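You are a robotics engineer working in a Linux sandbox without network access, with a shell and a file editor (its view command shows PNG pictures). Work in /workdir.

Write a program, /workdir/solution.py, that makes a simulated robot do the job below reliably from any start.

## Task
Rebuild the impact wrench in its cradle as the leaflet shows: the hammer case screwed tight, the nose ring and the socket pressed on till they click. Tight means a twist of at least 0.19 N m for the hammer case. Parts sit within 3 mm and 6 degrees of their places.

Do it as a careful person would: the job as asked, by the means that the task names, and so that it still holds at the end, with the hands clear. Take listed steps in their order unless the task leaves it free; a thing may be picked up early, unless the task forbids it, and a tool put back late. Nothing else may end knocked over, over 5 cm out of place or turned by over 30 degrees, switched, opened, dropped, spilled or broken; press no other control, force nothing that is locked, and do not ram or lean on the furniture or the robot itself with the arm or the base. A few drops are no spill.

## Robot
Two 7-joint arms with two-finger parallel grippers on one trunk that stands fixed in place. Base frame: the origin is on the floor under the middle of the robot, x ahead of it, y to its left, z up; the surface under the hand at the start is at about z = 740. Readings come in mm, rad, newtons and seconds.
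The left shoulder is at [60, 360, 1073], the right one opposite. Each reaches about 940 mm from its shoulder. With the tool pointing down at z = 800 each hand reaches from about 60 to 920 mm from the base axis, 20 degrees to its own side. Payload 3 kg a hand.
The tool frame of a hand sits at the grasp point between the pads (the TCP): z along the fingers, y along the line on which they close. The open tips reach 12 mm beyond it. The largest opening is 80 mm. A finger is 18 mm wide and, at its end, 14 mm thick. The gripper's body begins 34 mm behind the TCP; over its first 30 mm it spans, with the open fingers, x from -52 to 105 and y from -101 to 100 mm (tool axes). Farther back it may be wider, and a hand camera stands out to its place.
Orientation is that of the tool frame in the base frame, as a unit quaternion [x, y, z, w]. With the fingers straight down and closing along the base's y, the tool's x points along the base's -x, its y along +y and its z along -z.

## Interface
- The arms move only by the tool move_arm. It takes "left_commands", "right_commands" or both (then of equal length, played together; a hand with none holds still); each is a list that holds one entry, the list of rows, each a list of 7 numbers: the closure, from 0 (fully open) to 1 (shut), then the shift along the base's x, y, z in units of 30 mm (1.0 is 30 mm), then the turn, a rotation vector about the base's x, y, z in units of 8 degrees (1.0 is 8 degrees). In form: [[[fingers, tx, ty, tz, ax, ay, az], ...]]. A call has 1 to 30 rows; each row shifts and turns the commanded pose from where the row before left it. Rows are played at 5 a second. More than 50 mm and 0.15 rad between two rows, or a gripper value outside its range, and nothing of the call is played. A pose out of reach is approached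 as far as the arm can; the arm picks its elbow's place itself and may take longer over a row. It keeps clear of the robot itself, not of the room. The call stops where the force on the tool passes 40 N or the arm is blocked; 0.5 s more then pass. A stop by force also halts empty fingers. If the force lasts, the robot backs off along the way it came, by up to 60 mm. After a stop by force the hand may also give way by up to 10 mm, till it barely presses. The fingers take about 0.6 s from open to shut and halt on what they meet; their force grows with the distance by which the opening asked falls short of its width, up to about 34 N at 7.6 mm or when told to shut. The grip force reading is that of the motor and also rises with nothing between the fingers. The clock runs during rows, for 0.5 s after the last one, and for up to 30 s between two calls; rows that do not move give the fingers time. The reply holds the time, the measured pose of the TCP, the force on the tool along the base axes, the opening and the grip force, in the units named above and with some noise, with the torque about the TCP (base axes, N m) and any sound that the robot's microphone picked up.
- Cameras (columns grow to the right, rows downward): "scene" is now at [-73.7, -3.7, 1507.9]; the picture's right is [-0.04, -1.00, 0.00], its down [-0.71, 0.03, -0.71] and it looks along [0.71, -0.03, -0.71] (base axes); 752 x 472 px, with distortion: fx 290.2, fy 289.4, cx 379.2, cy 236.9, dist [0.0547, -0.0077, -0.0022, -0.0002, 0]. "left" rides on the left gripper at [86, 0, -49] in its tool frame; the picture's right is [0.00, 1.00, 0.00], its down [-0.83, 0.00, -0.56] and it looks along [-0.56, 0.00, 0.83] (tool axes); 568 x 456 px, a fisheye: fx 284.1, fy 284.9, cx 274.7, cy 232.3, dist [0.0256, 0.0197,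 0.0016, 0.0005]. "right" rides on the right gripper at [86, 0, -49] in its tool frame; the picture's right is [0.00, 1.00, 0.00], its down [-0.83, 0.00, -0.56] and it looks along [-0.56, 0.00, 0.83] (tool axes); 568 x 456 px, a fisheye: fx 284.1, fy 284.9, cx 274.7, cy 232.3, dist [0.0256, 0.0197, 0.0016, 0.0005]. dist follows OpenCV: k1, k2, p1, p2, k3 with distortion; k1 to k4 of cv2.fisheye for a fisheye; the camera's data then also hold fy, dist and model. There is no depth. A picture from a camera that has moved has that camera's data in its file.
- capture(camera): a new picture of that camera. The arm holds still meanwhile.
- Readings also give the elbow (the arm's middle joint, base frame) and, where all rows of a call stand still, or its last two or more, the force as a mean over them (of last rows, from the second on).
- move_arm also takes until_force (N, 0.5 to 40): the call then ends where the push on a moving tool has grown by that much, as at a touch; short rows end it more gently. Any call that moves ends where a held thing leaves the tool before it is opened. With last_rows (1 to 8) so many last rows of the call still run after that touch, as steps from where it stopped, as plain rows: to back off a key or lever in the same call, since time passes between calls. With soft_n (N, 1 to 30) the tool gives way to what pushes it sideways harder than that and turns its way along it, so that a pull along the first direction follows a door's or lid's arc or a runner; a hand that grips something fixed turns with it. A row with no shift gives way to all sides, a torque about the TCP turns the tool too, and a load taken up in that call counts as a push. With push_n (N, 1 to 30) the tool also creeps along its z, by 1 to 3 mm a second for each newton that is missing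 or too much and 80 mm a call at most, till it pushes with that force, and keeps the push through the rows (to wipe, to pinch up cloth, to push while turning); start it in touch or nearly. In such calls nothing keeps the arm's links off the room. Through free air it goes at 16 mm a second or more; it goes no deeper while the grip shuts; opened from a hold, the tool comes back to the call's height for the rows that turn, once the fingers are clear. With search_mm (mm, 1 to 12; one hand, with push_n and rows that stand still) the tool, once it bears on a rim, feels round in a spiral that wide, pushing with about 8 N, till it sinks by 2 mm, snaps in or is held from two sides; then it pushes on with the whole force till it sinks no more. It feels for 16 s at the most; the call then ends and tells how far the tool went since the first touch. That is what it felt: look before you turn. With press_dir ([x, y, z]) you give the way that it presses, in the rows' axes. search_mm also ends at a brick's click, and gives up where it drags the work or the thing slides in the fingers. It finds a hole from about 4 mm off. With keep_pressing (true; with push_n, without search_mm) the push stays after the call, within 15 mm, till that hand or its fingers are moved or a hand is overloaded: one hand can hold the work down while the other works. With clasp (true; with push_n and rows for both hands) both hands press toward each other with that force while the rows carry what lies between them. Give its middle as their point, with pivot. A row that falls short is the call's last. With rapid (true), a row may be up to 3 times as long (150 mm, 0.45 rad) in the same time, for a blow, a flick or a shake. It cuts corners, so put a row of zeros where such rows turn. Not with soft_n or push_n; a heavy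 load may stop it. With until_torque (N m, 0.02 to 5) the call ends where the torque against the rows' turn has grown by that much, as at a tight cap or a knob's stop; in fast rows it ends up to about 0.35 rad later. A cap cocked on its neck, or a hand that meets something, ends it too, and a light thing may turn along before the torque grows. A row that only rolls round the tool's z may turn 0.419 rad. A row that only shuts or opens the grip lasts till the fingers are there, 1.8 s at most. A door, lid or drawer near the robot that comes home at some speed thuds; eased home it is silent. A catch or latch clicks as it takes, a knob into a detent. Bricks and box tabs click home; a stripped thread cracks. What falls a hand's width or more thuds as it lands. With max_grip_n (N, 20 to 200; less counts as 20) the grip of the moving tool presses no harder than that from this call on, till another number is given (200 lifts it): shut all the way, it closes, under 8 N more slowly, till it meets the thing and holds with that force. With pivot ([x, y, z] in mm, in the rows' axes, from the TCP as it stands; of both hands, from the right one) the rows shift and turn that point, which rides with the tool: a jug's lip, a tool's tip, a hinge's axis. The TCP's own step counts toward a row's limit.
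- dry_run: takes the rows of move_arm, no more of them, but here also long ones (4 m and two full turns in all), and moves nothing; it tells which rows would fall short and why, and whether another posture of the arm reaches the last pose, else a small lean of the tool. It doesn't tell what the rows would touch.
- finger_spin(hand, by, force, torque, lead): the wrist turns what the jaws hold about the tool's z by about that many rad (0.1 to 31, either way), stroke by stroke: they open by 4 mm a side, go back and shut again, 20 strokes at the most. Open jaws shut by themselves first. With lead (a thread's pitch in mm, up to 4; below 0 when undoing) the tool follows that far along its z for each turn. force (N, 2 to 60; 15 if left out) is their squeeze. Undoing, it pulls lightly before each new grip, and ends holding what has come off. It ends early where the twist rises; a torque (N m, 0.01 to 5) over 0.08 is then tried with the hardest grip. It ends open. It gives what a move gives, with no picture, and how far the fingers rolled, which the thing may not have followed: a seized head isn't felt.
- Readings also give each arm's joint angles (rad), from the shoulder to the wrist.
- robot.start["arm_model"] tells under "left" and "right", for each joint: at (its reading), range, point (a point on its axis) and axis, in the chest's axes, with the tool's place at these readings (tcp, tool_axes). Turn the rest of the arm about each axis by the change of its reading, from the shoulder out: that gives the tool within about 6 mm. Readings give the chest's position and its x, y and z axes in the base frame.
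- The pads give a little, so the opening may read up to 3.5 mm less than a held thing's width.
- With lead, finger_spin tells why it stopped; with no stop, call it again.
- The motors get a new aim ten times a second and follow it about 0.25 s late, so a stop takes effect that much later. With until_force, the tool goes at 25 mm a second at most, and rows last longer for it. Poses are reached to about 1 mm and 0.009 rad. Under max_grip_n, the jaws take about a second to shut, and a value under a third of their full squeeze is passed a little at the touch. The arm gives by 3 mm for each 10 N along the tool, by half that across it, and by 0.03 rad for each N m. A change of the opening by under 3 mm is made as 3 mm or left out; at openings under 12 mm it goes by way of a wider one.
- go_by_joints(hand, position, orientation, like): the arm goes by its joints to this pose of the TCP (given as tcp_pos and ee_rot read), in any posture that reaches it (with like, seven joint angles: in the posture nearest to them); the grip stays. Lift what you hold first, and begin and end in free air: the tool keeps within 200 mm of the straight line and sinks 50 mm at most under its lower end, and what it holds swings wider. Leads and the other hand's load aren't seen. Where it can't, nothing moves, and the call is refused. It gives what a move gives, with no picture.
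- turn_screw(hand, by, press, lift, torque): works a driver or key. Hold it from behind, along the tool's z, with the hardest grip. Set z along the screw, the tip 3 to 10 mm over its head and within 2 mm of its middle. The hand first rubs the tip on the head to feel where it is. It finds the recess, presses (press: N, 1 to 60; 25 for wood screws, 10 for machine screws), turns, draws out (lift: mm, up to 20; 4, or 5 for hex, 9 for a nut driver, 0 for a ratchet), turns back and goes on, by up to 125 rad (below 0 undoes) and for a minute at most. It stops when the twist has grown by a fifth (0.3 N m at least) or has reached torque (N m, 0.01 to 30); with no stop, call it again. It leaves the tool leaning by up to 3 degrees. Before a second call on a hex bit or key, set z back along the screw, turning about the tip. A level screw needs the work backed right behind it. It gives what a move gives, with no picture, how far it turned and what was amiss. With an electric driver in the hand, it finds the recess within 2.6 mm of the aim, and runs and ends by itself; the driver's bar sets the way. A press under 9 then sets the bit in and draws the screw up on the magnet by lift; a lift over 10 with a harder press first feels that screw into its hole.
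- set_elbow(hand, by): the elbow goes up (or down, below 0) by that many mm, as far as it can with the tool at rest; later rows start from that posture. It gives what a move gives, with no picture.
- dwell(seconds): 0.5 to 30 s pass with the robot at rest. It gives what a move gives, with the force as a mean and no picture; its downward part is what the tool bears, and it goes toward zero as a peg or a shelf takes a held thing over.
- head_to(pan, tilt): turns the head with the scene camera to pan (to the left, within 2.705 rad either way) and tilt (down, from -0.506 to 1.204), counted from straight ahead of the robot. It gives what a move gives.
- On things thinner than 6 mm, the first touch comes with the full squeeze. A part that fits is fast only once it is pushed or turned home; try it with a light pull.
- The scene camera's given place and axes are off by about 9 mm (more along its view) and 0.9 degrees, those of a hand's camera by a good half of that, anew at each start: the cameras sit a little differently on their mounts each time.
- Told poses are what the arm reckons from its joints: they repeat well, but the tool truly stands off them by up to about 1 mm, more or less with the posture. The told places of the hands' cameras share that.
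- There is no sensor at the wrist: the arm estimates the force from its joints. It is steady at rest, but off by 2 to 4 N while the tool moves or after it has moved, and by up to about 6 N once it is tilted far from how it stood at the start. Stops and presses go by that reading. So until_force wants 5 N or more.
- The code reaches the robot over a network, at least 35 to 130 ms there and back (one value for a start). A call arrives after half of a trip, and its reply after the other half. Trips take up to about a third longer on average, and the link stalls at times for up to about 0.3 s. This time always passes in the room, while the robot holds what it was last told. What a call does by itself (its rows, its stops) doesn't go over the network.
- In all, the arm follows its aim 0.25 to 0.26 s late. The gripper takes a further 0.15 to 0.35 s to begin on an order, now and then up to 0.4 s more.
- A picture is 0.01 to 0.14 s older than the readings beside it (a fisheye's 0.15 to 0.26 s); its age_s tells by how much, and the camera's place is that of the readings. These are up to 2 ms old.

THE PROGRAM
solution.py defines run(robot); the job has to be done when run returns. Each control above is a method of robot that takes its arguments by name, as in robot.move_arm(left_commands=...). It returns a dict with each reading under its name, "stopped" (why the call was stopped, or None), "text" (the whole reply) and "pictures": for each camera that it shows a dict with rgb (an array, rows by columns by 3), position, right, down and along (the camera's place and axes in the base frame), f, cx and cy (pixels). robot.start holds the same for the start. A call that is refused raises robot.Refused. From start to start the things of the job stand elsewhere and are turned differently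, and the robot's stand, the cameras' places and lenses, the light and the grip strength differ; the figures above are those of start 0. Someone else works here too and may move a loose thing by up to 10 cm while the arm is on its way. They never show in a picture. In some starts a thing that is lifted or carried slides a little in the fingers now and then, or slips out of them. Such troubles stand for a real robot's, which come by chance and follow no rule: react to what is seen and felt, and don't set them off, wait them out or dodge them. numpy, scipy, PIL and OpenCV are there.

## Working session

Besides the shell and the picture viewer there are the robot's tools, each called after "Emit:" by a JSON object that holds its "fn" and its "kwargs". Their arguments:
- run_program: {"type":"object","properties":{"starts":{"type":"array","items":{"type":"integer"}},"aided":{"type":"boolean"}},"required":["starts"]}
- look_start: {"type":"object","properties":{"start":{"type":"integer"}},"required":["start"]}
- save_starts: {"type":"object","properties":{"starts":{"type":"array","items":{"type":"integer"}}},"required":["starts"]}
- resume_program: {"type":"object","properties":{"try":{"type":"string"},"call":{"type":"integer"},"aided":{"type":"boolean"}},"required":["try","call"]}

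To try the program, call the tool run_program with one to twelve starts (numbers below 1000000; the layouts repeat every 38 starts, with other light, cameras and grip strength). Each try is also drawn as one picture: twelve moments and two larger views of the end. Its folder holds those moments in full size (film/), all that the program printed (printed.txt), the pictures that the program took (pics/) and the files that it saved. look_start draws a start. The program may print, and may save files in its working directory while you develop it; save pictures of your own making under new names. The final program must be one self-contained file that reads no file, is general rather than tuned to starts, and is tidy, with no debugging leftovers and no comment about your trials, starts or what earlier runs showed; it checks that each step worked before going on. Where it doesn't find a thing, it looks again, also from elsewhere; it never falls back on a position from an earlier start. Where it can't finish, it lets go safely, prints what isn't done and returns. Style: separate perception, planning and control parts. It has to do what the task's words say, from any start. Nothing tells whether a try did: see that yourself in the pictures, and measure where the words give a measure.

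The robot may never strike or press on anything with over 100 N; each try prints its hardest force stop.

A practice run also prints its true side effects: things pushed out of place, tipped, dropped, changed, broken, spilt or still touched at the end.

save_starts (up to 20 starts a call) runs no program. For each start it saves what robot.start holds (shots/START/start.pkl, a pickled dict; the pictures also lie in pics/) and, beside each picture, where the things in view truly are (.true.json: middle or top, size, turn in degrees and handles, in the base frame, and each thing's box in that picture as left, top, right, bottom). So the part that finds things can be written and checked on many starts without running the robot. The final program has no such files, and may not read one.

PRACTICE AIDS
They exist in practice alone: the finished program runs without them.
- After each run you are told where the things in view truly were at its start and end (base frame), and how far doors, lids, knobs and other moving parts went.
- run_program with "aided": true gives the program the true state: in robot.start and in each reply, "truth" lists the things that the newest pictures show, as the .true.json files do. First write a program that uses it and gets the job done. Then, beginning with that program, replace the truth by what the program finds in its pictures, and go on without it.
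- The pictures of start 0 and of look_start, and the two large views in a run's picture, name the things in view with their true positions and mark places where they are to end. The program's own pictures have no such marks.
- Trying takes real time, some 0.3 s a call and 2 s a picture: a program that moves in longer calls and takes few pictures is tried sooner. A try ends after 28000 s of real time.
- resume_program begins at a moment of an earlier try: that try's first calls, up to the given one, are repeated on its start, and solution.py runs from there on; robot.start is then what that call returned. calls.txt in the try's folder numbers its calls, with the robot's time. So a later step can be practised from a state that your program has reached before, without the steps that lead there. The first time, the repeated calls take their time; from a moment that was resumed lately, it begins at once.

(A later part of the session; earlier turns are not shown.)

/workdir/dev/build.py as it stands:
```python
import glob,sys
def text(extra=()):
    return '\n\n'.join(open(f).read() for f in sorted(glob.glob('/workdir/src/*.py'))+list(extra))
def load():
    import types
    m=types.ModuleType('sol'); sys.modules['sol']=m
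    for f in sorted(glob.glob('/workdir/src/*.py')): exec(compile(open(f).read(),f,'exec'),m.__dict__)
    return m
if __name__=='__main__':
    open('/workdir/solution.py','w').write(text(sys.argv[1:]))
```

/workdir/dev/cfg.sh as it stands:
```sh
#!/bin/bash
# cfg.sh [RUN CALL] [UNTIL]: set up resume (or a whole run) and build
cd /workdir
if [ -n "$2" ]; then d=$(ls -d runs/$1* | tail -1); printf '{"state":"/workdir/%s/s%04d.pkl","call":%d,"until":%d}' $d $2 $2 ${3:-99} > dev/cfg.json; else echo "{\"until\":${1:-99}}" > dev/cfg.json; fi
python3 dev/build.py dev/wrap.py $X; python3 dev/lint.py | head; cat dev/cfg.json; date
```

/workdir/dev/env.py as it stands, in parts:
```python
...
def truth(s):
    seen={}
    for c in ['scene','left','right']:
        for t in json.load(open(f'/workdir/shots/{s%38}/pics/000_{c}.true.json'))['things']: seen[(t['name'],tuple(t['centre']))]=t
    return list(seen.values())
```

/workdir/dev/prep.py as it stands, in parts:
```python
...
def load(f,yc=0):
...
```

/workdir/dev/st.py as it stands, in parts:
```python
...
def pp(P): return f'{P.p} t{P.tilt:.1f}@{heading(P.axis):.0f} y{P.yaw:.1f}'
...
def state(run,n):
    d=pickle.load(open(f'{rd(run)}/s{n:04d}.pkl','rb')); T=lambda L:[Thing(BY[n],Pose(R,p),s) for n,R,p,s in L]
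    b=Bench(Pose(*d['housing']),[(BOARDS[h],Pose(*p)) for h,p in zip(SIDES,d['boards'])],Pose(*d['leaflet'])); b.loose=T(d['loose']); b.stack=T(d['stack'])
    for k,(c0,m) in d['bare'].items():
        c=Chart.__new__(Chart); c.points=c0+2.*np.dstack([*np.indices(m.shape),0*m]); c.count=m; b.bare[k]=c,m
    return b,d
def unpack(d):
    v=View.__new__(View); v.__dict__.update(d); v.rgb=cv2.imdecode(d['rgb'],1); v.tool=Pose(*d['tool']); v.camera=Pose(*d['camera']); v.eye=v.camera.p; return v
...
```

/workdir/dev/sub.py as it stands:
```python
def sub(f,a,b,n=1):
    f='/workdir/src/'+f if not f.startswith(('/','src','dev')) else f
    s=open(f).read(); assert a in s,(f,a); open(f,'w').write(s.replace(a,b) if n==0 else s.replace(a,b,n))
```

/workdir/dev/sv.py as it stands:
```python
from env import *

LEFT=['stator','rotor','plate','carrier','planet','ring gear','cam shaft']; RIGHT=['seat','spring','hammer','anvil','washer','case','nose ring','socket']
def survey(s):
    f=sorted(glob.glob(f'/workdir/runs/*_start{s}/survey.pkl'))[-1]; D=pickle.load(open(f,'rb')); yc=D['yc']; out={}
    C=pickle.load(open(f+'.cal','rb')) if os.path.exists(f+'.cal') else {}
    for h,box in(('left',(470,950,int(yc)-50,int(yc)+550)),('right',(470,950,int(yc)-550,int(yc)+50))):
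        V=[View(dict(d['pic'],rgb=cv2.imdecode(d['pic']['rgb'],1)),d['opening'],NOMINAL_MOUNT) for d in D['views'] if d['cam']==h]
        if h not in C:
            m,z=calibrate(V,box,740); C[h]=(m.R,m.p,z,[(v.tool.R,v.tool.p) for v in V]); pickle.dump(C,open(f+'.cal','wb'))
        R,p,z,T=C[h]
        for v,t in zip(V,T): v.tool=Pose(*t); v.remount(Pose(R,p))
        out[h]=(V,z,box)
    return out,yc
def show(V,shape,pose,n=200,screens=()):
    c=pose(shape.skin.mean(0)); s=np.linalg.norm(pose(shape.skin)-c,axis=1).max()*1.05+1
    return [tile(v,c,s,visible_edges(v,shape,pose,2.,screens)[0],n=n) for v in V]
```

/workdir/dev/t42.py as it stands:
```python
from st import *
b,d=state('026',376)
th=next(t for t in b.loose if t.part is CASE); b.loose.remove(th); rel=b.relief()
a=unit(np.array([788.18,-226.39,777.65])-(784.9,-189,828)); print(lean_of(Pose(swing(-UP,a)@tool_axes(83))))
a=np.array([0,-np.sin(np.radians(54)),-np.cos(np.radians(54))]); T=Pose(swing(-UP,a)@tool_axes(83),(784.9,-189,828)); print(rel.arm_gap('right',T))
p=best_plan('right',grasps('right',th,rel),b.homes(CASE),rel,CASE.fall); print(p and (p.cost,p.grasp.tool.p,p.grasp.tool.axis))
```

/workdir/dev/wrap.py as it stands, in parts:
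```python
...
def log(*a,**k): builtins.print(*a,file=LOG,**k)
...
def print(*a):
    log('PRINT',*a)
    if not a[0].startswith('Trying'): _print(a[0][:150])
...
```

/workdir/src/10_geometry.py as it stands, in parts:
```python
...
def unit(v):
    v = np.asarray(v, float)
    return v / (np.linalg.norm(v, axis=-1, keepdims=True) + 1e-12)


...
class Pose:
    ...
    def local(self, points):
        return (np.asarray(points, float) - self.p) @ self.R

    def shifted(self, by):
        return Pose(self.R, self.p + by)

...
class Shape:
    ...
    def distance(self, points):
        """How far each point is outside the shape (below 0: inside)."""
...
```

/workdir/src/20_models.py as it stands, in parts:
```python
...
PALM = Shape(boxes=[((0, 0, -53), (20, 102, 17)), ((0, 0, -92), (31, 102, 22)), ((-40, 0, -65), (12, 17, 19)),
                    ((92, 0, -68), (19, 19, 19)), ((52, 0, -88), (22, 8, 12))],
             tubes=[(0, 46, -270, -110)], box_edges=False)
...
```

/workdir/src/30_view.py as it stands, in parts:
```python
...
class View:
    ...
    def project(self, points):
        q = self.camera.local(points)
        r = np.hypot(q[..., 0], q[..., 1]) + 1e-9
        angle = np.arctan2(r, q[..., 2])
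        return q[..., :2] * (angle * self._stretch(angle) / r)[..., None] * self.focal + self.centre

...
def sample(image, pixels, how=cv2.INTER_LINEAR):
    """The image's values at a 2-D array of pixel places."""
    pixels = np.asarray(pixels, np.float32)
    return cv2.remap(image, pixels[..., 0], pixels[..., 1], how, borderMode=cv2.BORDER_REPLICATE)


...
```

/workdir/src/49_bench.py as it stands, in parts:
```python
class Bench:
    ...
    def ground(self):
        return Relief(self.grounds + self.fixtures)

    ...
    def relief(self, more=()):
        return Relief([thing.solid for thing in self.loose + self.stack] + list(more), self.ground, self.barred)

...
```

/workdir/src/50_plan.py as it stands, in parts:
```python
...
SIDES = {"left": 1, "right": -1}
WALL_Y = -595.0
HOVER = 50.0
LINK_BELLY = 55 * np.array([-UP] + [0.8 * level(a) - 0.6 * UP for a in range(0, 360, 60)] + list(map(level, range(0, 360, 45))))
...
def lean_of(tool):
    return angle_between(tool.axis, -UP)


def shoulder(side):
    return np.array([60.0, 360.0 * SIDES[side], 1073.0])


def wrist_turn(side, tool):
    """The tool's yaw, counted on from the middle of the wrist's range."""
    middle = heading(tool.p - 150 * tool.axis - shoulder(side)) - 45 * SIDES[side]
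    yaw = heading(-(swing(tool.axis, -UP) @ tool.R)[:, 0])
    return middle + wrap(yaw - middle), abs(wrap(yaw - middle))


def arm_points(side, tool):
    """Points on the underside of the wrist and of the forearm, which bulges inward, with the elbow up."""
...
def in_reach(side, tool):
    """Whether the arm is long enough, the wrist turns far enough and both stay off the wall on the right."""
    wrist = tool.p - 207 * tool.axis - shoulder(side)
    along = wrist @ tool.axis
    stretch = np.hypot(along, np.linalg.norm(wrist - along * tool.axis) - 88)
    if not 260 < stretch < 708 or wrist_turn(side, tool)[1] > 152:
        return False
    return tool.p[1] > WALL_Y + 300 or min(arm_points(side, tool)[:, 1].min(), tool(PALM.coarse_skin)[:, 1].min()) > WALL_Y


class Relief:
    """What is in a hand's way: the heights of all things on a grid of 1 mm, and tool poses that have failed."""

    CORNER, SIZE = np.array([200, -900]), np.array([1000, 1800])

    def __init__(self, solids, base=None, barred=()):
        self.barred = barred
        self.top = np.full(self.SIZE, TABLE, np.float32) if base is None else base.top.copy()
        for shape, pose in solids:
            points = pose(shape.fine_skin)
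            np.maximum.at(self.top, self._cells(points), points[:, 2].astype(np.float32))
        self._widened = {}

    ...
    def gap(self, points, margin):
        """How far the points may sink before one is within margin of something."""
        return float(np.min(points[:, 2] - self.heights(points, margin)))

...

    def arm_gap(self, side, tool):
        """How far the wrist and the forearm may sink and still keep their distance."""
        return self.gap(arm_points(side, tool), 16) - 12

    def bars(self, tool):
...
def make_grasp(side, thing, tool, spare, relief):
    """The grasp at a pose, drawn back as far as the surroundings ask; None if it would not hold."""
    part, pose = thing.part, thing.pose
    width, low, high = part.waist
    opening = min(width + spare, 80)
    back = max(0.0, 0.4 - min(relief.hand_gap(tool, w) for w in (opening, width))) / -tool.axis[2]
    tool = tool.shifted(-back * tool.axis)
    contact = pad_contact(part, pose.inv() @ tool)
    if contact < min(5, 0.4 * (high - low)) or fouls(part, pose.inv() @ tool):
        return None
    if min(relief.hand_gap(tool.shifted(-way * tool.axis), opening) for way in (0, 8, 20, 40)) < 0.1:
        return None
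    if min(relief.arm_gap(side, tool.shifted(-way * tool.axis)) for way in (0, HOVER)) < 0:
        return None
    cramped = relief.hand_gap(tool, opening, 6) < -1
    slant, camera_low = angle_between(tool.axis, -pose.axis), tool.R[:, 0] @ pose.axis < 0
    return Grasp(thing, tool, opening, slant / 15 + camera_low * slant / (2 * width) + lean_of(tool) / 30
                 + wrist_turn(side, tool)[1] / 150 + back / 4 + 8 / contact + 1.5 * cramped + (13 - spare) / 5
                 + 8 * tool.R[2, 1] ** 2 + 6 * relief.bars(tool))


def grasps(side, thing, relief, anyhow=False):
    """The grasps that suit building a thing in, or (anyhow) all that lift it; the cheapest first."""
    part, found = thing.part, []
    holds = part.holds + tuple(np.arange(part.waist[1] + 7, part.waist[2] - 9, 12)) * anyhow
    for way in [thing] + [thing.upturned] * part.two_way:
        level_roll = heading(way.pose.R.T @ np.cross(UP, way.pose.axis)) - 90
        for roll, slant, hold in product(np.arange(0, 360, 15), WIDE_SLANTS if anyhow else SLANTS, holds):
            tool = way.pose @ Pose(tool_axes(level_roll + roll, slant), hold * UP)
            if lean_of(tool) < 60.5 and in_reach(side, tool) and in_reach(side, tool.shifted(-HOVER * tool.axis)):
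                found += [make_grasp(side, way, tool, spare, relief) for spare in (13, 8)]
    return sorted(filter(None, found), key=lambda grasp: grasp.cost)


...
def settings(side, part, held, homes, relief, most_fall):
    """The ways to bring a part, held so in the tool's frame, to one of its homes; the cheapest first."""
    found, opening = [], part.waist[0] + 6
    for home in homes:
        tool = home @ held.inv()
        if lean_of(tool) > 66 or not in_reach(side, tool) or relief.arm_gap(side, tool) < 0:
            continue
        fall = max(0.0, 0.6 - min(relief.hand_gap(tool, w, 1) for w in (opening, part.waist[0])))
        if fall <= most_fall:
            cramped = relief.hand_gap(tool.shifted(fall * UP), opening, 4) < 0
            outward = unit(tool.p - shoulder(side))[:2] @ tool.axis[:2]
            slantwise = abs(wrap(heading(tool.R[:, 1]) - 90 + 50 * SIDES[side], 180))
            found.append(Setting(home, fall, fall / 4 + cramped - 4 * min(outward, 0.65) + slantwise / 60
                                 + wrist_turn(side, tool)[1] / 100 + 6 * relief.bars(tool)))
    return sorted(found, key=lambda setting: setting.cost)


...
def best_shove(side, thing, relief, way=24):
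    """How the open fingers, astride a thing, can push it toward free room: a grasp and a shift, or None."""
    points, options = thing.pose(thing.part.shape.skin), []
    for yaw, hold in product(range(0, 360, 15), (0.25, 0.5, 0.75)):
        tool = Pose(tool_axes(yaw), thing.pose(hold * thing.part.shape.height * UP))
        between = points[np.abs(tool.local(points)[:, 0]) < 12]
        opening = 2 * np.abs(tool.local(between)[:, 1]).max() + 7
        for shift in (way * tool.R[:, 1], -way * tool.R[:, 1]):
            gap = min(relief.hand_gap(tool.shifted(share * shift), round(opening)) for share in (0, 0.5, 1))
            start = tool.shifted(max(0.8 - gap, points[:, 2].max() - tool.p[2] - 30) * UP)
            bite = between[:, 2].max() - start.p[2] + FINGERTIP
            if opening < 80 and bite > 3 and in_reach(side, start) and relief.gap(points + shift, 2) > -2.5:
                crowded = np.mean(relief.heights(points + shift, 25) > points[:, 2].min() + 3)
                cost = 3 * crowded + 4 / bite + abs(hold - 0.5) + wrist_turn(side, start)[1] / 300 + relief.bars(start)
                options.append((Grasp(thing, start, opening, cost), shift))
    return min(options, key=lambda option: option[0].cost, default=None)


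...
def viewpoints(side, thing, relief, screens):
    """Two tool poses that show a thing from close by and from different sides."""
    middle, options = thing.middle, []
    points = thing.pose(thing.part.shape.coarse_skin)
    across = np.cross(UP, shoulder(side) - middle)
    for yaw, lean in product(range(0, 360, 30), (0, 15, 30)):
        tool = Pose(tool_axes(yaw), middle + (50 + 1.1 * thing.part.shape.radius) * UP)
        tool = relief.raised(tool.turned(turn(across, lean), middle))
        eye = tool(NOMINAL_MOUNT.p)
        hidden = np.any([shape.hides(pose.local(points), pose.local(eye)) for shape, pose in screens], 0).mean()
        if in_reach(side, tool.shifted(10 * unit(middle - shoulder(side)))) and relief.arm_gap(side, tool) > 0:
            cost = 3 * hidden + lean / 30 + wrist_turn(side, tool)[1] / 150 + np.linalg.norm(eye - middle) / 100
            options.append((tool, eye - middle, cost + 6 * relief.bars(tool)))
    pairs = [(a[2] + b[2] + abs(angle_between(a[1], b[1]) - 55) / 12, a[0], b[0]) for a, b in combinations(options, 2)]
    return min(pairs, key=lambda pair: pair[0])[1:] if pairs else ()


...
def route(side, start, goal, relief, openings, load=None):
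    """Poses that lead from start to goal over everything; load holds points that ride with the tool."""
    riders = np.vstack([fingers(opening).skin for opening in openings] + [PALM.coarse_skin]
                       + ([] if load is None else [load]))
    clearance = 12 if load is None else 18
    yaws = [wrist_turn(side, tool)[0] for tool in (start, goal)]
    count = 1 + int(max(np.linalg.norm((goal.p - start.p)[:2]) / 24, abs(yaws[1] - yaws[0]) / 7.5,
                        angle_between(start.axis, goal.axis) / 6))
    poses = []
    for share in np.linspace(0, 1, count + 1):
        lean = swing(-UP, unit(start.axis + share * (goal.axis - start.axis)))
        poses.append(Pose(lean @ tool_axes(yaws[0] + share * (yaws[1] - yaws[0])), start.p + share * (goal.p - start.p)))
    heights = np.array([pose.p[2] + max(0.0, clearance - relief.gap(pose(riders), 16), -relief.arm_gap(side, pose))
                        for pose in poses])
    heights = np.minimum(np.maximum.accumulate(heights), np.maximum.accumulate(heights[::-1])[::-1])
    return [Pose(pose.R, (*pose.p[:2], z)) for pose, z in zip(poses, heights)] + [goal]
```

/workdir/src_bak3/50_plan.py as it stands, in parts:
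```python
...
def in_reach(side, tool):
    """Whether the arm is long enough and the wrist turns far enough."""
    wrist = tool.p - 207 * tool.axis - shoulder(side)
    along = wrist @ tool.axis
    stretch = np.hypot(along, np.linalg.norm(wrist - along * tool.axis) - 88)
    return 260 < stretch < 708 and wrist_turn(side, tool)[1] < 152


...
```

View /workdir/pics/a.png

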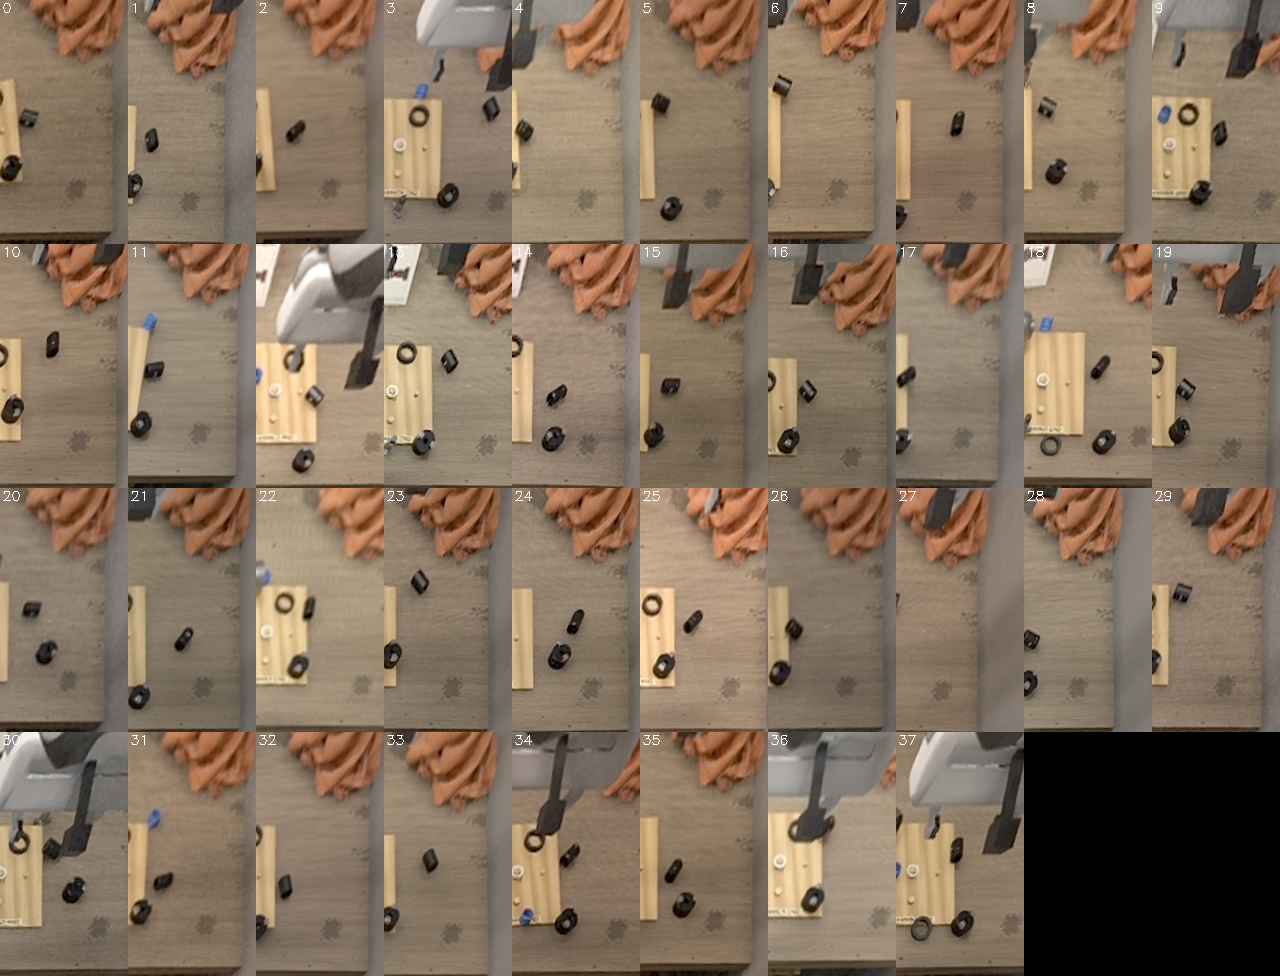

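```bash
cd /workdir/dev && cat t29.py | head -20; cat > t44.py <<'E'
from st import *
T=[]
for s in (0,2,3,4,5,6,7,8):
    b,d=state(f'sim{s}_',0); f=glob.glob(f'/workdir/runs/*start{s}/views.pkl')
    print(s,pp(b.housing),[ (b.housing.local(p.p).round(),round(p.yaw-b.housing.yaw,1)) for _,p in b.grounds[:2]],len(f))
    V=[unpack(v) for v in pickle.load(open(sorted(f)[-1],'rb'))['right']] if f else None
    if not V: continue
    X,Y=np.meshgrid(np.arange(350,-250,-2.),np.arange(-540,-680,-1.),indexing='ij'); P=b.housing(np.dstack([X,Y,0*X])); P[...,2]=740
    im=(255*(sample(V[1].rgb,V[1].project(P))[...,::-1]/255.)**.6).astype(np.uint8).copy(); im[::6,70]=(0,0,255); cv2.putText(im,str(s),(2,12),0,.4,(255,255,255)); T.append(im)
cv2.imwrite('/workdir/pics/a.png',np.hstack(T))
E
python3 t44.py
```

```text
from st import *
from sv import survey
import t22
for s in map(int,sys.argv[1:]):
    D,H,B,L,box=t22.scene(s); b=Bench(H,B,L); T=truth(s)
    for h,wanted in(('left',STEPS[:9]),('right',STEPS[9:])):
        t0=time.time(); b.explore(h,D[h],wanted,False); print(s,h,f'{time.time()-t0:.0f}s',end=' ')
    for f in b.loose:
        ts=[t for t in T if t['name']==t22.TN.get(f.part.name,f.part.name)]
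        if ts:
            t=min(ts,key=lambda t:np.linalg.norm(f.middle-t['centre'])); e=f.middle-t['centre']
            if np.linalg.norm(e)>3 or abs(f.pose.tilt-t['tilt'])>5: print('!!',f.part.name,e.round(),round(f.pose.tilt),t['tilt'],end=' ')
    print('missing',[p.name for p in b.missing],'min',round(min(f.score for f in b.loose),2))
    P=lambda p:(p.R,p.p)
    os.makedirs(f'/workdir/runs/sim{s}_',exist_ok=True)
    pickle.dump(dict(housing=P(b.housing),boards=[P(p) for _,p in B],leaflet=P(L),loose=[(t.part.name,t.pose.R,t.pose.p,t.score) for t in b.loose],stack=[],bare={k:(c.points[0,0],m) for k,(c,m) in b.bare.items()}),open(f'/workdir/runs/sim{s}_/s0000.pkl','wb'))
0 [665.    0.  814.2] t0.0@0 y-0.0 [(array([ 29., 256., -74.]), 4.1), (array([  47., -265.,  -74.]), 4.6)] 0
2 [665.    0.  814.2] t0.0@0 y-0.0 [(array([ 40., 269., -74.]), -1.5), (array([  27., -263.,  -74.]), 3.1)] 0
3 [ 665.  -100.   814.2] t0.0@0 y-0.0 [(array([ 42., 268., -74.]), 2.8), (array([  46., -266.,  -74.]), -1.8)] 0
4 [665.    0.  814.2] t0.0@0 y-0.0 [(array([ 35., 265., -74.]), -0.0), (array([  61., -243.,  -74.]), 1.1)] 0
5 [665.    0.  814.2] t0.0@0 y-0.0 [(array([ 43., 265., -74.]), 3.1), (array([  31., -260.,  -74.]), 1.2)] 0
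6 [665.    0.  814.2] t0.0@0 y-0.0 [(array([ 23., 259., -74.]), -1.6), (array([  36., -264.,  -74.]), 0.0)] 0
7 [665.    0.  814.2] t0.0@0 y-0.0 [(array([ 37., 260., -74.]), -1.5), (array([  36., -265.,  -74.]), 0.1)] 0
8 [665.    0.  814.2] t0.0@0 y-0.0 [(array([ 36., 264., -74.]), 0.0), (array([  36., -265.,  -74.]), 0.0)] 1
```

```bash
cd /workdir/dev && cat sv.py | head -30; sed -n 1,25p t22.py; ls /workdir/runs/0*start3/ | head; cat > t45.py <<'E'
from st import *
from env import truth
for s in range(38):
    T={t['name']:t for t in truth(s)}
    p=[t['centre'] for t in truth(s) if 'planet gear' in t['name']]; 
    print(s,np.round(np.mean(p,0)[:2]) if p else None,end='; ')
E
python3 t45.py
```

```text
from env import *

LEFT=['stator','rotor','plate','carrier','planet','ring gear','cam shaft']; RIGHT=['seat','spring','hammer','anvil','washer','case','nose ring','socket']
def survey(s):
    f=sorted(glob.glob(f'/workdir/runs/*_start{s}/survey.pkl'))[-1]; D=pickle.load(open(f,'rb')); yc=D['yc']; out={}
    C=pickle.load(open(f+'.cal','rb')) if os.path.exists(f+'.cal') else {}
    for h,box in(('left',(470,950,int(yc)-50,int(yc)+550)),('right',(470,950,int(yc)-550,int(yc)+50))):
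        V=[View(dict(d['pic'],rgb=cv2.imdecode(d['pic']['rgb'],1)),d['opening'],NOMINAL_MOUNT) for d in D['views'] if d['cam']==h]
        if h not in C:
            m,z=calibrate(V,box,740); C[h]=(m.R,m.p,z,[(v.tool.R,v.tool.p) for v in V]); pickle.dump(C,open(f+'.cal','wb'))
        R,p,z,T=C[h]
        for v,t in zip(V,T): v.tool=Pose(*t); v.remount(Pose(R,p))
        out[h]=(V,z,box)
    return out,yc
def show(V,shape,pose,n=200,screens=()):
    c=pose(shape.skin.mean(0)); s=np.linalg.norm(pose(shape.skin)-c,axis=1).max()*1.05+1
    return [tile(v,c,s,visible_edges(v,shape,pose,2.,screens)[0],n=n) for v in V]
from sv import *
TN={'stator':'copper wound stator','rotor':'magnet rotor','planet gear':'brass planet gear','spring seat':'brass spring seat','spring':'blue spring','hammer':'impact hammer','anvil':'winged anvil','thrust washer':'white thrust washer','nose ring':'rubber nose ring'}
def scene(s):
    D,yc=survey(s); C=[]; B=[]
    H=Pose(None,(665,round(yc/50)*50,TABLE+RIM_HEIGHT)); box={'left':(484,1000,yc+20,yc+560),'right':(484,1000,yc-560,yc-20)}
    for h in D:
        V,z,_=D[h]
        for v in V: v.tool=v.tool.shifted((0,0,TABLE-z)); v.camera=v.camera.shifted((0,0,TABLE-z)); v.eye=v.camera.p; v.table_tone=0
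        tone=Chart(V,(480,880,*box[h][2:]),TABLE).table_tone()
        for v in V: v.table_tone=tone
        c=Chart(V,box[h],TABLE+6); C.append(c); f=find_board(V,c,BOARDS[h]); B.append((BOARDS[h],f.pose))
    L=find_leaflet(C,H)
    return {h:D[h][0] for h in D},H,B,L,box
if __name__=='__main__':
  for s in map(int,sys.argv[1:]):
    D,H,B,L,box=scene(s); print(s,'leaflet',L.p,round(heading(L.R[:,1])-90)); T=truth(s); keep=[]
    for h,wanted in(('left',STEPS[:9]),('right',STEPS[9:])):
        t0=time.time(); c=Chart(D[h],box[h],TABLE+13); odd=oddness(c,B,[(CRADLE,H),(HOUSING,H),(LEAFLET,L)])
        F=find_parts(D[h],c,odd,wanted); o=[]; keep+=[(f.part.name,f.pose.R,f.pose.p) for f in F]
        for f in F:
            ts=[t for t in T if t['name']==TN.get(f.part.name,f.part.name)]
            if not ts: o.append(f'socket {f.middle.round()} t{f.pose.tilt:.0f} {f.score:.2f}'); continue
            t=min(ts,key=lambda t:np.linalg.norm(f.middle-t['centre'])); e=f.middle-t['centre']
            o.append(f"{f.part.name[:6]} {f.score:.2f}"+(f" !!{e.round()} t{f.pose.tilt:.0f}/{t['tilt']}" if np.linalg.norm(e)>3 or abs(f.pose.tilt-t['tilt'])>4 else ''))
        print(f'  {time.time()-t0:.0f}s','MISSING' if len(F)<len(wanted) else '',' | '.join(o))
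calls.txt
film
film.png
pics
printed.txt
solution.py
survey.pkl
survey.pkl.cal
0 [769. 292.]; 1 [778. 285.]; 2 [783. 297.]; 3 [783. 203.]; 4 [778. 296.]; 5 [785. 299.]; 6 [766. 288.]; 7 [782. 289.]; 8 [778. 296.]; 9 [778. 196.]; 10 [778. 296.]; 11 [778. 296.]; 12 [790. 184.]; 13 [778. 196.]; 14 [778. 296.]; 15 [788. 289.]; 16 [778. 246.]; 17 [790. 299.]; 18 [763. 205.]; 19 [772. 282.]; 20 [778. 296.]; 21 [788. 278.]; 22 [777. 204.]; 23 [776. 299.]; 24 [778. 296.]; 25 [796. 232.]; 26 [778. 296.]; 27 [771. 336.]; 28 [778. 346.]; 29 [774. 290.]; 30 [779. 246.]; 31 [811. 290.]; 32 [778. 296.]; 33 [778. 296.]; 34 [771. 239.]; 35 [790. 298.]; 36 [776. 180.]; 37 [778. 196.]; 
```

```bash
cd /workdir && python3 - <<'E'
import sys; sys.path.insert(0,'dev')
from sub import sub
sub('50_plan.py','WALL_Y = -595.0\n','')
sub('50_plan.py','''    """Whether the arm is long enough, the wrist turns far enough and both stay off the wall on the right."""''','''    """Whether the arm is long enough and the wrist turns far enough."""''')
sub('50_plan.py','''    if not 260 < stretch < 708 or wrist_turn(side, tool)[1] > 152:
        return False
    return tool.p[1] > WALL_Y + 300 or min(arm_points(side, tool)[:, 1].min(), tool(PALM.coarse_skin)[:, 1].min()) > WALL_Y
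''','''    return 260 < stretch < 708 and wrist_turn(side, tool)[1] < 152
''')
sub('50_plan.py','''    """What is in a hand's way: the heights of all things on a grid of 1 mm, and tool poses that have failed."""''','''    """What is in an arm's way: the heights of all things on a grid of 1 mm, the wall, and poses that have failed."""''')
sub('50_plan.py','''    def __init__(self, solids, base=None, barred=()):
        self.barred = barred
''','''    def __init__(self, solids, wall_y, base=None, barred=()):
        self.wall_y, self.barred = wall_y, barred
''')
sub('50_plan.py','''    def arm_gap(self, side, tool):
        """How far the wrist and the forearm may sink and still keep their distance."""
        return self.gap(arm_points(side, tool), 16) - 12
''','''    def admits(self, side, tool):
        """Whether the arm reaches a pose and keeps its wrist and forearm off all things and off the wall."""
        if not in_reach(side, tool):
            return False
        arm = arm_points(side, tool)
        return self.gap(arm, 16) > 12 and min(arm[:, 1].min(), tool(PALM.coarse_skin)[:, 1].min()) > self.wall_y + 15
''')
sub('50_plan.py','''    if min(relief.arm_gap(side, tool.shifted(-way * tool.axis)) for way in (0, HOVER)) < 0:
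        return None
''','')
sub('50_plan.py','''            if lean_of(tool) < 60.5 and in_reach(side, tool) and in_reach(side, tool.shifted(-HOVER * tool.axis)):''','''            if lean_of(tool) < 60.5 and all(relief.admits(side, tool.shifted(-way * tool.axis)) for way in (0, HOVER)):''')
sub('50_plan.py','''        if lean_of(tool) > 66 or not in_reach(side, tool) or relief.arm_gap(side, tool) < 0:''','''        if lean_of(tool) > 66 or not relief.admits(side, tool):''')
sub('50_plan.py','''        if in_reach(side, tool.shifted(10 * unit(middle - shoulder(side)))) and relief.arm_gap(side, tool) > 0:''','''        if relief.admits(side, tool.shifted(10 * unit(middle - shoulder(side)))):''')
sub('50_plan.py','''and in_reach(side, start) and relief.gap''','''and relief.admits(side, start) and relief.gap''')
sub('50_plan.py','''    heights = np.array([pose.p[2] + max(0.0, clearance - relief.gap(pose(riders), 16), -relief.arm_gap(side, pose))
                        for pose in poses])
''','''    gaps = [relief.gap(np.vstack([pose(riders), arm_points(side, pose)]), 16) for pose in poses]
    heights = np.array([pose.p[2] + max(0.0, clearance - gap) for pose, gap in zip(poses, gaps)])
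''')
sub('49_bench.py','''        return Relief(self.grounds + self.fixtures)''','''        return Relief(self.grounds + self.fixtures, self.housing.p[1] - WALL_FROM_BORE)''')
sub('49_bench.py','''        return Relief([thing.solid for thing in self.loose + self.stack] + list(more), self.ground, self.barred)''','''        solids = [thing.solid for thing in self.loose + self.stack] + list(more)
        return Relief(solids, self.ground.wall_y, self.ground, self.barred)''')
E
grep -n "RIM_HEIGHT =\|^TABLE" src/*.py; sed -n 1,12p src/20_models.py; grep -n "Relief(" src/*.py dev/wrap.py dev/st.py
```

```text
src/20_models.py:5:TABLE = 740.0
src/20_models.py:49:RIM_HEIGHT = 74.2
# ======================================================================
# Models (mm and degrees; a part's z runs up its axis from its underside)
# ======================================================================

TABLE = 740.0
BOARD_THICKNESS = 9.0
FINGERTIP = 12.0
NOMINAL_MOUNT = Pose(np.array([[0, 1, 0], unit([-0.8265, 0, -0.563]), unit([-0.563, 0, 0.8265])]).T, (86, 0, -49))

# The gripper's body, the box at its back, the camera and the wrist, in the tool's frame.
PALM = Shape(boxes=[((0, 0, -53), (20, 102, 17)), ((0, 0, -92), (31, 102, 22)), ((-40, 0, -65), (12, 17, 19)),
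                    ((92, 0, -68), (19, 19, 19)), ((52, 0, -88), (22, 8, 12))],
src/49_bench.py:12:        return Relief(self.grounds + self.fixtures, self.housing.p[1] - WALL_FROM_BORE)
src/49_bench.py:21:        return Relief(solids, self.ground.wall_y, self.ground, self.barred)
```

```bash
cd /workdir && sed -i 's/^TABLE = 740.0$/TABLE = 740.0\nWALL_FROM_BORE = 610.0/' src/20_models.py && dev/cfg.sh | tail -1 && cat > dev/sm.sh <<'E'
#!/bin/bash
# sm.sh RUN: one-screen summary of each start of a run
for d in /workdir/runs/$1*; do echo "== $(basename $d) elbow-sets $(grep -c set_el $d/log.txt)"
awk '/^STEP/{s=$2" "$3" #"$(NF-2-($NF=="DOUBT"))} /MISHAP|SEARCH|shove |Error|leant|blocked|PRINT (Stop|The|Look)|^END|thud|left the tool/{sub(/^ +/,""); if($0 ~ /^#/){n=$1; sub(/.*stopped/,"");$0=n $0}; print "  ["s"] "substr($0,1,110)}' $d/log.txt; done
E
chmod +x dev/sm.sh; cd dev; python3 t42.py 2>&1 | tail -1; sed -i 's/print(rel.arm_gap.*//' t42.py; python3 t42.py | tail -1
```

```text
AttributeError: 'Relief' object has no attribute 'arm_gap'. Did you mean: 'hand_gap'?
(np.float64(3.949151972976528), array([ 787.66, -226.53,  777.76]), array([ 0.  , -0.51, -0.86]))
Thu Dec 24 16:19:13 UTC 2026
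```

Emit:
{"fn": "run_program", "kwargs": {"starts": [0,2,27,18]}}

```text
start 0: the program ran to its end; ended at 1233 s after 550 calls; force stops 0; side effects: none; picture: runs/027_start0/film.png
truly, at the start (base frame, mm): copper wound stator middle [821.0, 354.0, 762.0], turned -67.0 degrees; magnet rotor middle [582.0, 220.0, 781.0], turned -165.0 degrees; bearing plate middle [687.0, 143.0, 753.0], turned -18.0 degrees; planet carrier middle [576.0, 370.0, 754.0], turned -94.0 degrees; brass planet gear middle [763.0, 331.0, 758.0], turned -86.0 degrees; brass planet gear middle [776.0, 292.0, 758.0], turned -86.0 degrees; brass planet gear middle [769.0, 253.0, 758.0], turned -86.0 degrees; ring gear middle [559.0, 154.0, 752.0], turned 128.0 degrees; cam shaft middle [667.0, 378.0, 769.0], turned -175.0 degrees; brass spring seat middle [638.0, -206.0, 761.0], turned -85.0 degrees; blue spring middle [557.0, -233.0, 751.0], turned -10.0 degrees; impact hammer middle [616.0, -345.0, 764.0], turned -82.0 degrees; winged anvil middle [722.0, -148.0, 768.0], turned -171.0 degrees; white thrust washer middle [710.0, -263.0, 758.0], turned -85.0 degrees; hammer case middle [812.0, -188.0, 778.0], turned 1.0 degrees; rubber nose ring middle [791.0, -305.0, 754.0], turned -85.0 degrees
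truly, at the end (base frame, mm): hammer case middle [665.0, 0.0, 852.0], turned 130.0 degrees; rubber nose ring middle [665.0, 0.0, 894.0], turned -74.0 degrees; black nut socket middle [666.0, 0.0, 920.0], turned 175.0 degrees; motor parts board middle [693.0, 255.0, 751.0], turned -86.0 degrees; hammer parts board middle [714.0, -266.0, 751.0], turned -85.0 degrees; stripped wrench body middle [734.0, 0.0, 805.0], turned -90.0 degrees; service cradle middle [740.0, 0.0, 767.0], turned -90.0 degrees; wrench leaflet middle [1036.0, -23.0, 873.0], turned -91.0 degrees
The wrench is rebuilt.

start 2: the program ran to its end; ended at 444 s after 214 calls; force stops 0; side effects: none; picture: runs/027_start2/film.png
truly, at the start (base frame, mm): copper wound stator middle [572.0, 325.0, 762.0], turned -113.0 degrees; magnet rotor middle [874.0, 234.0, 752.0], turned -95.0 degrees; bearing plate middle [680.0, 237.0, 755.0], turned -63.0 degrees; planet carrier middle [692.0, 286.0, 763.0], turned -177.0 degrees; brass planet gear middle [781.0, 337.0, 758.0], turned -91.0 degrees; brass planet gear middle [790.0, 296.0, 758.0], turned -91.0 degrees; brass planet gear middle [779.0, 259.0, 758.0], turned -91.0 degrees; ring gear middle [793.0, 148.0, 752.0], turned -69.0 degrees; cam shaft middle [580.0, 210.0, 774.0], turned -22.0 degrees; brass spring seat middle [618.0, -203.0, 761.0], turned -87.0 degrees; blue spring middle [844.0, -245.0, 751.0], turned -31.0 degrees; impact hammer middle [617.0, -312.0, 764.0], turned -43.0 degrees; winged anvil middle [676.0, -125.0, 749.0], turned -1.0 degrees; white thrust washer middle [689.0, -261.0, 758.0], turned -87.0 degrees; hammer case middle [773.0, -125.0, 769.0], turned 90.0 degrees; rubber nose ring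 middle [769.0, -305.0, 754.0], turned -87.0 degrees
truly, at the end (base frame, mm): copper wound stator middle [665.0, 0.0, 789.0], turned -130.0 degrees; magnet rotor middle [704.0, 140.0, 753.0], turned -28.0 degrees; bearing plate middle [680.0, 237.0, 755.0], turned -63.0 degrees; planet carrier middle [692.0, 286.0, 763.0], turned -177.0 degrees; brass planet gear middle [781.0, 337.0, 758.0], turned -91.0 degrees; brass planet gear middle [790.0, 296.0, 758.0], turned -91.0 degrees; ring gear middle [793.0, 148.0, 752.0], turned -69.0 degrees; cam shaft middle [580.0, 210.0, 774.0], turned -22.0 degrees; brass spring seat middle [618.0, -203.0, 761.0], turned -87.0 degrees; blue spring middle [844.0, -245.0, 751.0], turned -31.0 degrees; impact hammer middle [617.0, -312.0, 764.0], turned -43.0 degrees; winged anvil middle [676.0, -125.0, 749.0], turned -1.0 degrees; white thrust washer middle [689.0, -261.0, 758.0], turned -87.0 degrees; hammer case middle [773.0, -125.0, 769.0], turned 90.0 degrees; rubber nose ring middle [769.0, -305.0, 754.0], turned -87.0 degrees; black nut socket middle [709.0, -424.0, 754.0], turned 129.0 degrees
Stopping: there is no place to put the rotor down. Not built in: rotor, bearing plate, planet carrier, planet gear, planet gear, planet gear, ring gea

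start 27: the program ran to its end; ended at 169 s after 76 calls; force stops 0; side effects: none; picture: runs/027_start27/film.png
truly, at the start (base frame, mm): copper wound stator middle [584.0, 288.0, 765.0], turned 93.0 degrees; magnet rotor middle [528.0, 396.0, 752.0], turned 88.0 degrees; bearing plate middle [627.0, 206.0, 755.0], turned -9.0 degrees; planet carrier middle [763.0, 241.0, 758.0], turned -178.0 degrees; brass planet gear middle [766.0, 375.0, 758.0], turned -87.0 degrees; brass planet gear middle [778.0, 336.0, 758.0], turned -87.0 degrees; brass planet gear middle [770.0, 297.0, 758.0], turned -87.0 degrees; ring gear middle [837.0, 261.0, 752.0], turned -91.0 degrees; cam shaft middle [831.0, 380.0, 770.0], turned 167.0 degrees; brass spring seat middle [681.0, -132.0, 761.0], turned -100.0 degrees; blue spring middle [616.0, -97.0, 755.0], turned 105.0 degrees; impact hammer middle [598.0, -290.0, 760.0], turned -74.0 degrees; winged anvil middle [590.0, -147.0, 749.0], turned -79.0 degrees; white thrust washer middle [736.0, -205.0, 758.0], turned -100.0 degrees; hammer case middle [822.0, -141.0, 778.0], turned 79.0 degrees; rubber nose ring middle [806.0, -254.0, 754.0], turned -128.0 degrees
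truly, at the end (base frame, mm): copper wound stator middle [665.0, 50.0, 789.0], turned 108.0 degrees; magnet rotor middle [630.0, 121.0, 767.0], turned -26.0 degrees; bearing plate middle [627.0, 206.0, 755.0], turned -9.0 degrees; planet carrier middle [763.0, 241.0, 758.0], turned -178.0 degrees; brass planet gear middle [766.0, 375.0, 758.0], turned -87.0 degrees; ring gear middle [837.0, 261.0, 752.0], turned -91.0 degrees; cam shaft middle [831.0, 380.0, 770.0], turned 167.0 degrees; brass spring seat middle [681.0, -132.0, 761.0], turned -100.0 degrees; blue spring middle [616.0, -97.0, 755.0], turned 105.0 degrees; impact hammer middle [598.0, -290.0, 760.0], turned -74.0 degrees; winged anvil middle [590.0, -147.0, 749.0], turned -79.0 degrees; white thrust washer middle [736.0, -205.0, 758.0], turned -100.0 degrees; hammer case middle [822.0, -141.0, 778.0], turned 79.0 degrees; rubber nose ring middle [806.0, -254.0, 754.0], turned -128.0 degrees; black nut socket middle [783.0, -322.0, 763.0], turned -100.0 degrees; motor parts board middle [695.0, 301.0, 751.0], turned -87.0 degrees
Stopping: there is no place to put the rotor down. Not built in: rotor, bearing plate, planet carrier, planet gear, planet gear, planet gear, ring gea

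start 18: the program ran to its end; ended at 1749 s after 755 calls; force stops 0; side effects: none; picture: runs/027_start18/film.png
truly, at the start (base frame, mm): copper wound stator middle [660.0, 132.0, 765.0], turned -168.0 degrees; magnet rotor middle [761.0, 320.0, 752.0], turned 7.0 degrees; bearing plate middle [658.0, 56.0, 755.0], turned 62.0 degrees; planet carrier middle [562.0, 45.0, 754.0], turned 43.0 degrees; brass planet gear middle [756.0, 243.0, 758.0], turned -84.0 degrees; brass planet gear middle [770.0, 205.0, 758.0], turned -84.0 degrees; brass planet gear middle [764.0, 166.0, 758.0], turned -84.0 degrees; ring gear middle [831.0, 111.0, 753.0], turned 30.0 degrees; cam shaft middle [663.0, 291.0, 769.0], turned 14.0 degrees; brass spring seat middle [630.0, -300.0, 761.0], turned -90.0 degrees; blue spring middle [835.0, -369.0, 756.0], turned 71.0 degrees; impact hammer middle [553.0, -520.0, 755.0], turned -53.0 degrees; winged anvil middle [579.0, -316.0, 770.0], turned 9.0 degrees; white thrust washer middle [697.0, -362.0, 758.0], turned -90.0 degrees; hammer case middle [794.0, -277.0, 778.0], turned -87.0 degrees; rubber nose ring middle [550.0, -390.0, 745.0], turned 103.0 degrees
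truly, at the end (base frame, mm): hammer case middle [665.0, -100.0, 852.0], turned 19.0 degrees; rubber nose ring middle [665.0, -100.0, 894.0], turned 149.0 degrees; black nut socket middle [666.0, -100.0, 920.0], turned 172.0 degrees; motor parts board middle [688.0, 166.0, 751.0], turned -84.0 degrees; hammer parts board middle [700.0, -365.0, 751.0], turned -90.0 degrees; stripped wrench body middle [734.0, -100.0, 805.0], turned -90.0 degrees; service cradle middle [740.0, -100.0, 767.0], turned -90.0 degrees; wrench leaflet middle [1022.0, -153.0, 873.0], turned -84.0 degrees
The wrench is rebuilt.
```

```bash
cd /workdir; dev/sm.sh 027
```

```text
== 027_start0 elbow-sets 24
  [0 stator #30] #50 in row 3 (left hand): the held thing left the tool; the commanded pose is now the measured one 
  [5 planet #140] #155 in row 4 (left hand): the held thing left the tool; the commanded pose is now the measured one 
  [5 planet #140] MISHAP the fingers do not hold the planet gear
  [6 planet #180] SEARCH left ['planet gear']
  [14 hammer #373] MISHAP the right hand did not get to where it was sent
  [14 hammer #387] MISHAP the right hand did not get to where it was sent
  [14 hammer #388] MISHAP the right hand did not get to where it was sent
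  [14 hammer #389] MISHAP the right hand did not get to where it was sent
  [16 socket #453] #471 in row 8 (right hand): the held thing left the tool; the commanded pose is now the measured one {'heard':
  [16 socket #453] MISHAP the fingers do not hold the socket
  [16 socket #472] SEARCH right ['socket']
  [16 socket #503] PRINT The wrench is rebuilt.
  [16 socket #503] END call 550 t=831s cpu=159
== 027_start18 elbow-sets 42
  [1 rotor #50] #62 in row 5 (left hand): the held thing left the tool; the commanded pose is now the measured one 
  [1 rotor #50] MISHAP the fingers do not hold the rotor
  [1 rotor #63] SEARCH left ['rotor']
  [8 cam #259] SEARCH left ['cam shaft']
  [14 hammer #403] #414 in row 9 (right hand): the held thing left the tool; the commanded pose is now the measured one 
  [14 hammer #403] MISHAP the fingers do not hold the hammer case
  [14 hammer #415] SEARCH right ['hammer case']
  [14 hammer #444] #453 in row 10 (right hand): the held thing left the tool; the commanded pose is now the measured one 
  [14 hammer #444] MISHAP the fingers do not hold the hammer case
  [14 hammer #454] SEARCH right ['hammer case']
  [14 hammer #500] MISHAP the right hand did not get to where it was sent
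  [14 hammer #537] SEARCH right ['hammer case']
  [14 hammer #569] SEARCH left ['hammer case']
  [14 hammer #609] SEARCH right ['hammer case']
  [16 socket #707] PRINT The wrench is rebuilt.
  [16 socket #707] END call 755 t=1057s cpu=176
== 027_start2 elbow-sets 16
  [1 rotor #58] SEARCH left ['rotor']
  [1 rotor #89] SEARCH right ['rotor']
  [1 rotor #134] SEARCH left ['rotor']
  [1 rotor #191] MISHAP the left hand did not get to where it was sent
  [1 rotor #206] PRINT Stopping: there is no place to put the rotor down. Not built in: rotor, bearing plate, planet carrier, p
  [1 rotor #206] END call 214 t=314s cpu=87
== 027_start27 elbow-sets 5
  [1 rotor #50] MISHAP the left hand did not get to where it was sent
  [1 rotor #64] PRINT Stopping: there is no place to put the rotor down. Not built in: rotor, bearing plate, planet carrier, p
  [1 rotor #64] END call 76 t=136s cpu=40
```

```bash
cd /workdir && cat > dev/sh.sh <<'E'
#!/bin/bash
# sh.sh RUN FROM TO: log between calls
d=$(ls -d /workdir/runs/$1* | tail -1)
awk -v a=$2 -v b=$3 '/^   #/{n=substr($1,2)+0} /^STEP/{for(i=1;i<=NF;i++) if($i=="call") n=$(i+1)+0} n>=a && n<=b' $d/log.txt | grep -v "^     reg\|^  housing" | sed "s/move_a //;s/'until_force'/uf/;s/   */ /g;s/; the commanded pose is now the measured one//;s/\[ /[/g" | cut -c1-${4:-150}
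E
chmod +x dev/sh.sh; dev/sh.sh 027_start27 50 76; dev/sh.sh 027_start2/ 50 206 | grep -v "^ #"; dev/sh.sh 027_start2/ 191 206
```

```text
STEP 1 rotor call 50 t=110s cpu=38
 #51 l22 [526.7 395.2 836. ] F[0.7 0.2 0.3] w79.9 E382,1362 q-0.1,0.4 
 #53 l22 [526.7 395.7 836.2] F[-0.7 0.3 -0.2] w79.9 E354,1362 q0.1,0.4 
 rec rotor [558.86 394.83 752.24] t89.1@177 y177.2 s0.44
 plan cost 5.5 grasp [496.77 397.83 755.26] lean 29 yaw -3 home [664.37 50.86 767.16] t0.0@0 y-30.0 fall 0.0
 #55 l6 [494.1 397.3 813.1] F[-0.2 0.2 -0.3] w23.5 E393,1354 q0.6,-0.2 
 #56 l7 [472.8 398.2 797.2] F[-0.4 0.3 -0.7] w23.5 E247,1334 q2.4,0.3 
 #57 set_el l0 {'by': 200} [472.6 398.6 797.3] F[-0.9 1.9 -0.2] w23.5 E351,1350 q2.7,0.2 
 #58 l4 [472.6 398.4 798.2] F[-0.7 1.6 -0.3] w23.5 E352,1350 q2.7,0.2 
 reach_f rotor [558.64 394.59 752.24] t89.1@177 y177.2 s0.61
 #60 l15 {uf: 8} [496.1 397.3 754.8] F[-2.4 1.8 1.1] w23.5 E334,1318 q2.7,0.2 
 #61 l4 [496.8 397.4 754.8] F[-0.9 2.4 2.1] w9.2 E334,1318 q2.7,0.2 
 #62 l14 [567.4 249.2 803. ] F[0.7 2.4 -2.5] w8.9 E146,1282 q2.5,0.5 
 #63 set_el l0 {'by': 200} [567.6 249.6 803.4] F[-1.2 3.5 -1. ] w8.9 E198,1308 q2.6,0.4 
 #64 l12 [626.8 123. 848.9] F[-1.8 2.2 -2.9] w8.9 E41,1005 q2.7,1.0 
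 MISHAP the left hand did not get to where it was sent
PRINT Trying again: the left hand did not get to where it was sent.
STEP 1 rotor call 64 t=126s cpu=39
PRINT Stopping: there is no place to put the rotor down. Not built in: rotor, bearing plate, planet carrier, planet gear, planet gear, planet gear, ri
 #65 l30 {uf: 5} [626.4 121.1 829.5] F[-0.8 2.9 -2. ] w8.9 E42,999 q2.7,1.0 
 #66 l30 {uf: 5} [626.3 120. 811.8] F[-1.7 1.3 -1.9] w8.9 E42,999 q2.7,0.9 
 #67 l27 {uf: 5} [626.3 119.9 807.7] F[-1.3 2.7 -1.2] w8.9 E42,997 q2.7,0.9 stopped in row 7 (left hand): touch 
 #68 l4 [626.3 119.9 807.7] F[-1.2 2.5 -1.2] w15.9 E42,997 q2.7,0.9 
 #69 l10 [590.7 136.3 838.5] F[-0.9 3.5 -2.3] w15.9 E41,1016 q2.7,1.0 
 #70 l10 [616.1 168.5 858.4] F[-0.8 2. -1.2] w79.9 E43,1126 q2.3,1.3 
 #71 set_el l0 {'by': 200} [616. 168.2 858.9] F[-1.9 3.3 -1.7] w79.9 E190,1313 q2.0,0.6 
 #72 l7 [635.7 192.1 874.1] F[-1.6 2.5 -1.2] w79.9 E215,1313 q1.5,0.8 
 #73 set_el l0 {'by': 200} [635.4 193. 873.5] F[-1.1 1.2 -1.8] w79.9 E261,1328 q1.4,0.7 
 #74 l11 [654.3 216.3 888.9] F[-0.4 1.8 0.2] w79.9 E269,1313 q1.1,1.0 
 #75 set_el l0 {'by': 200} [654.4 216.1 888.7] F[-1.7 2.1 -0.1] w79.9 E292,1319 q1.0,0.9 
 #76 l4 [654.5 216.4 888.7] F[-1.3 1.7 0.1] w79.9 E292,1318 q1.0,1.0 
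END call 76 t=136s cpu=40
stack 
 stator [663.98 51.1 787.47] t0.1awk: fatal: cannot open file `/workdir/runs/027_start2/views0172.pkl/log.txt' for reading: Not a directory
awk: fatal: cannot open file `/workdir/runs/027_start2/views0172.pkl/log.txt' for reading: Not a directory
```

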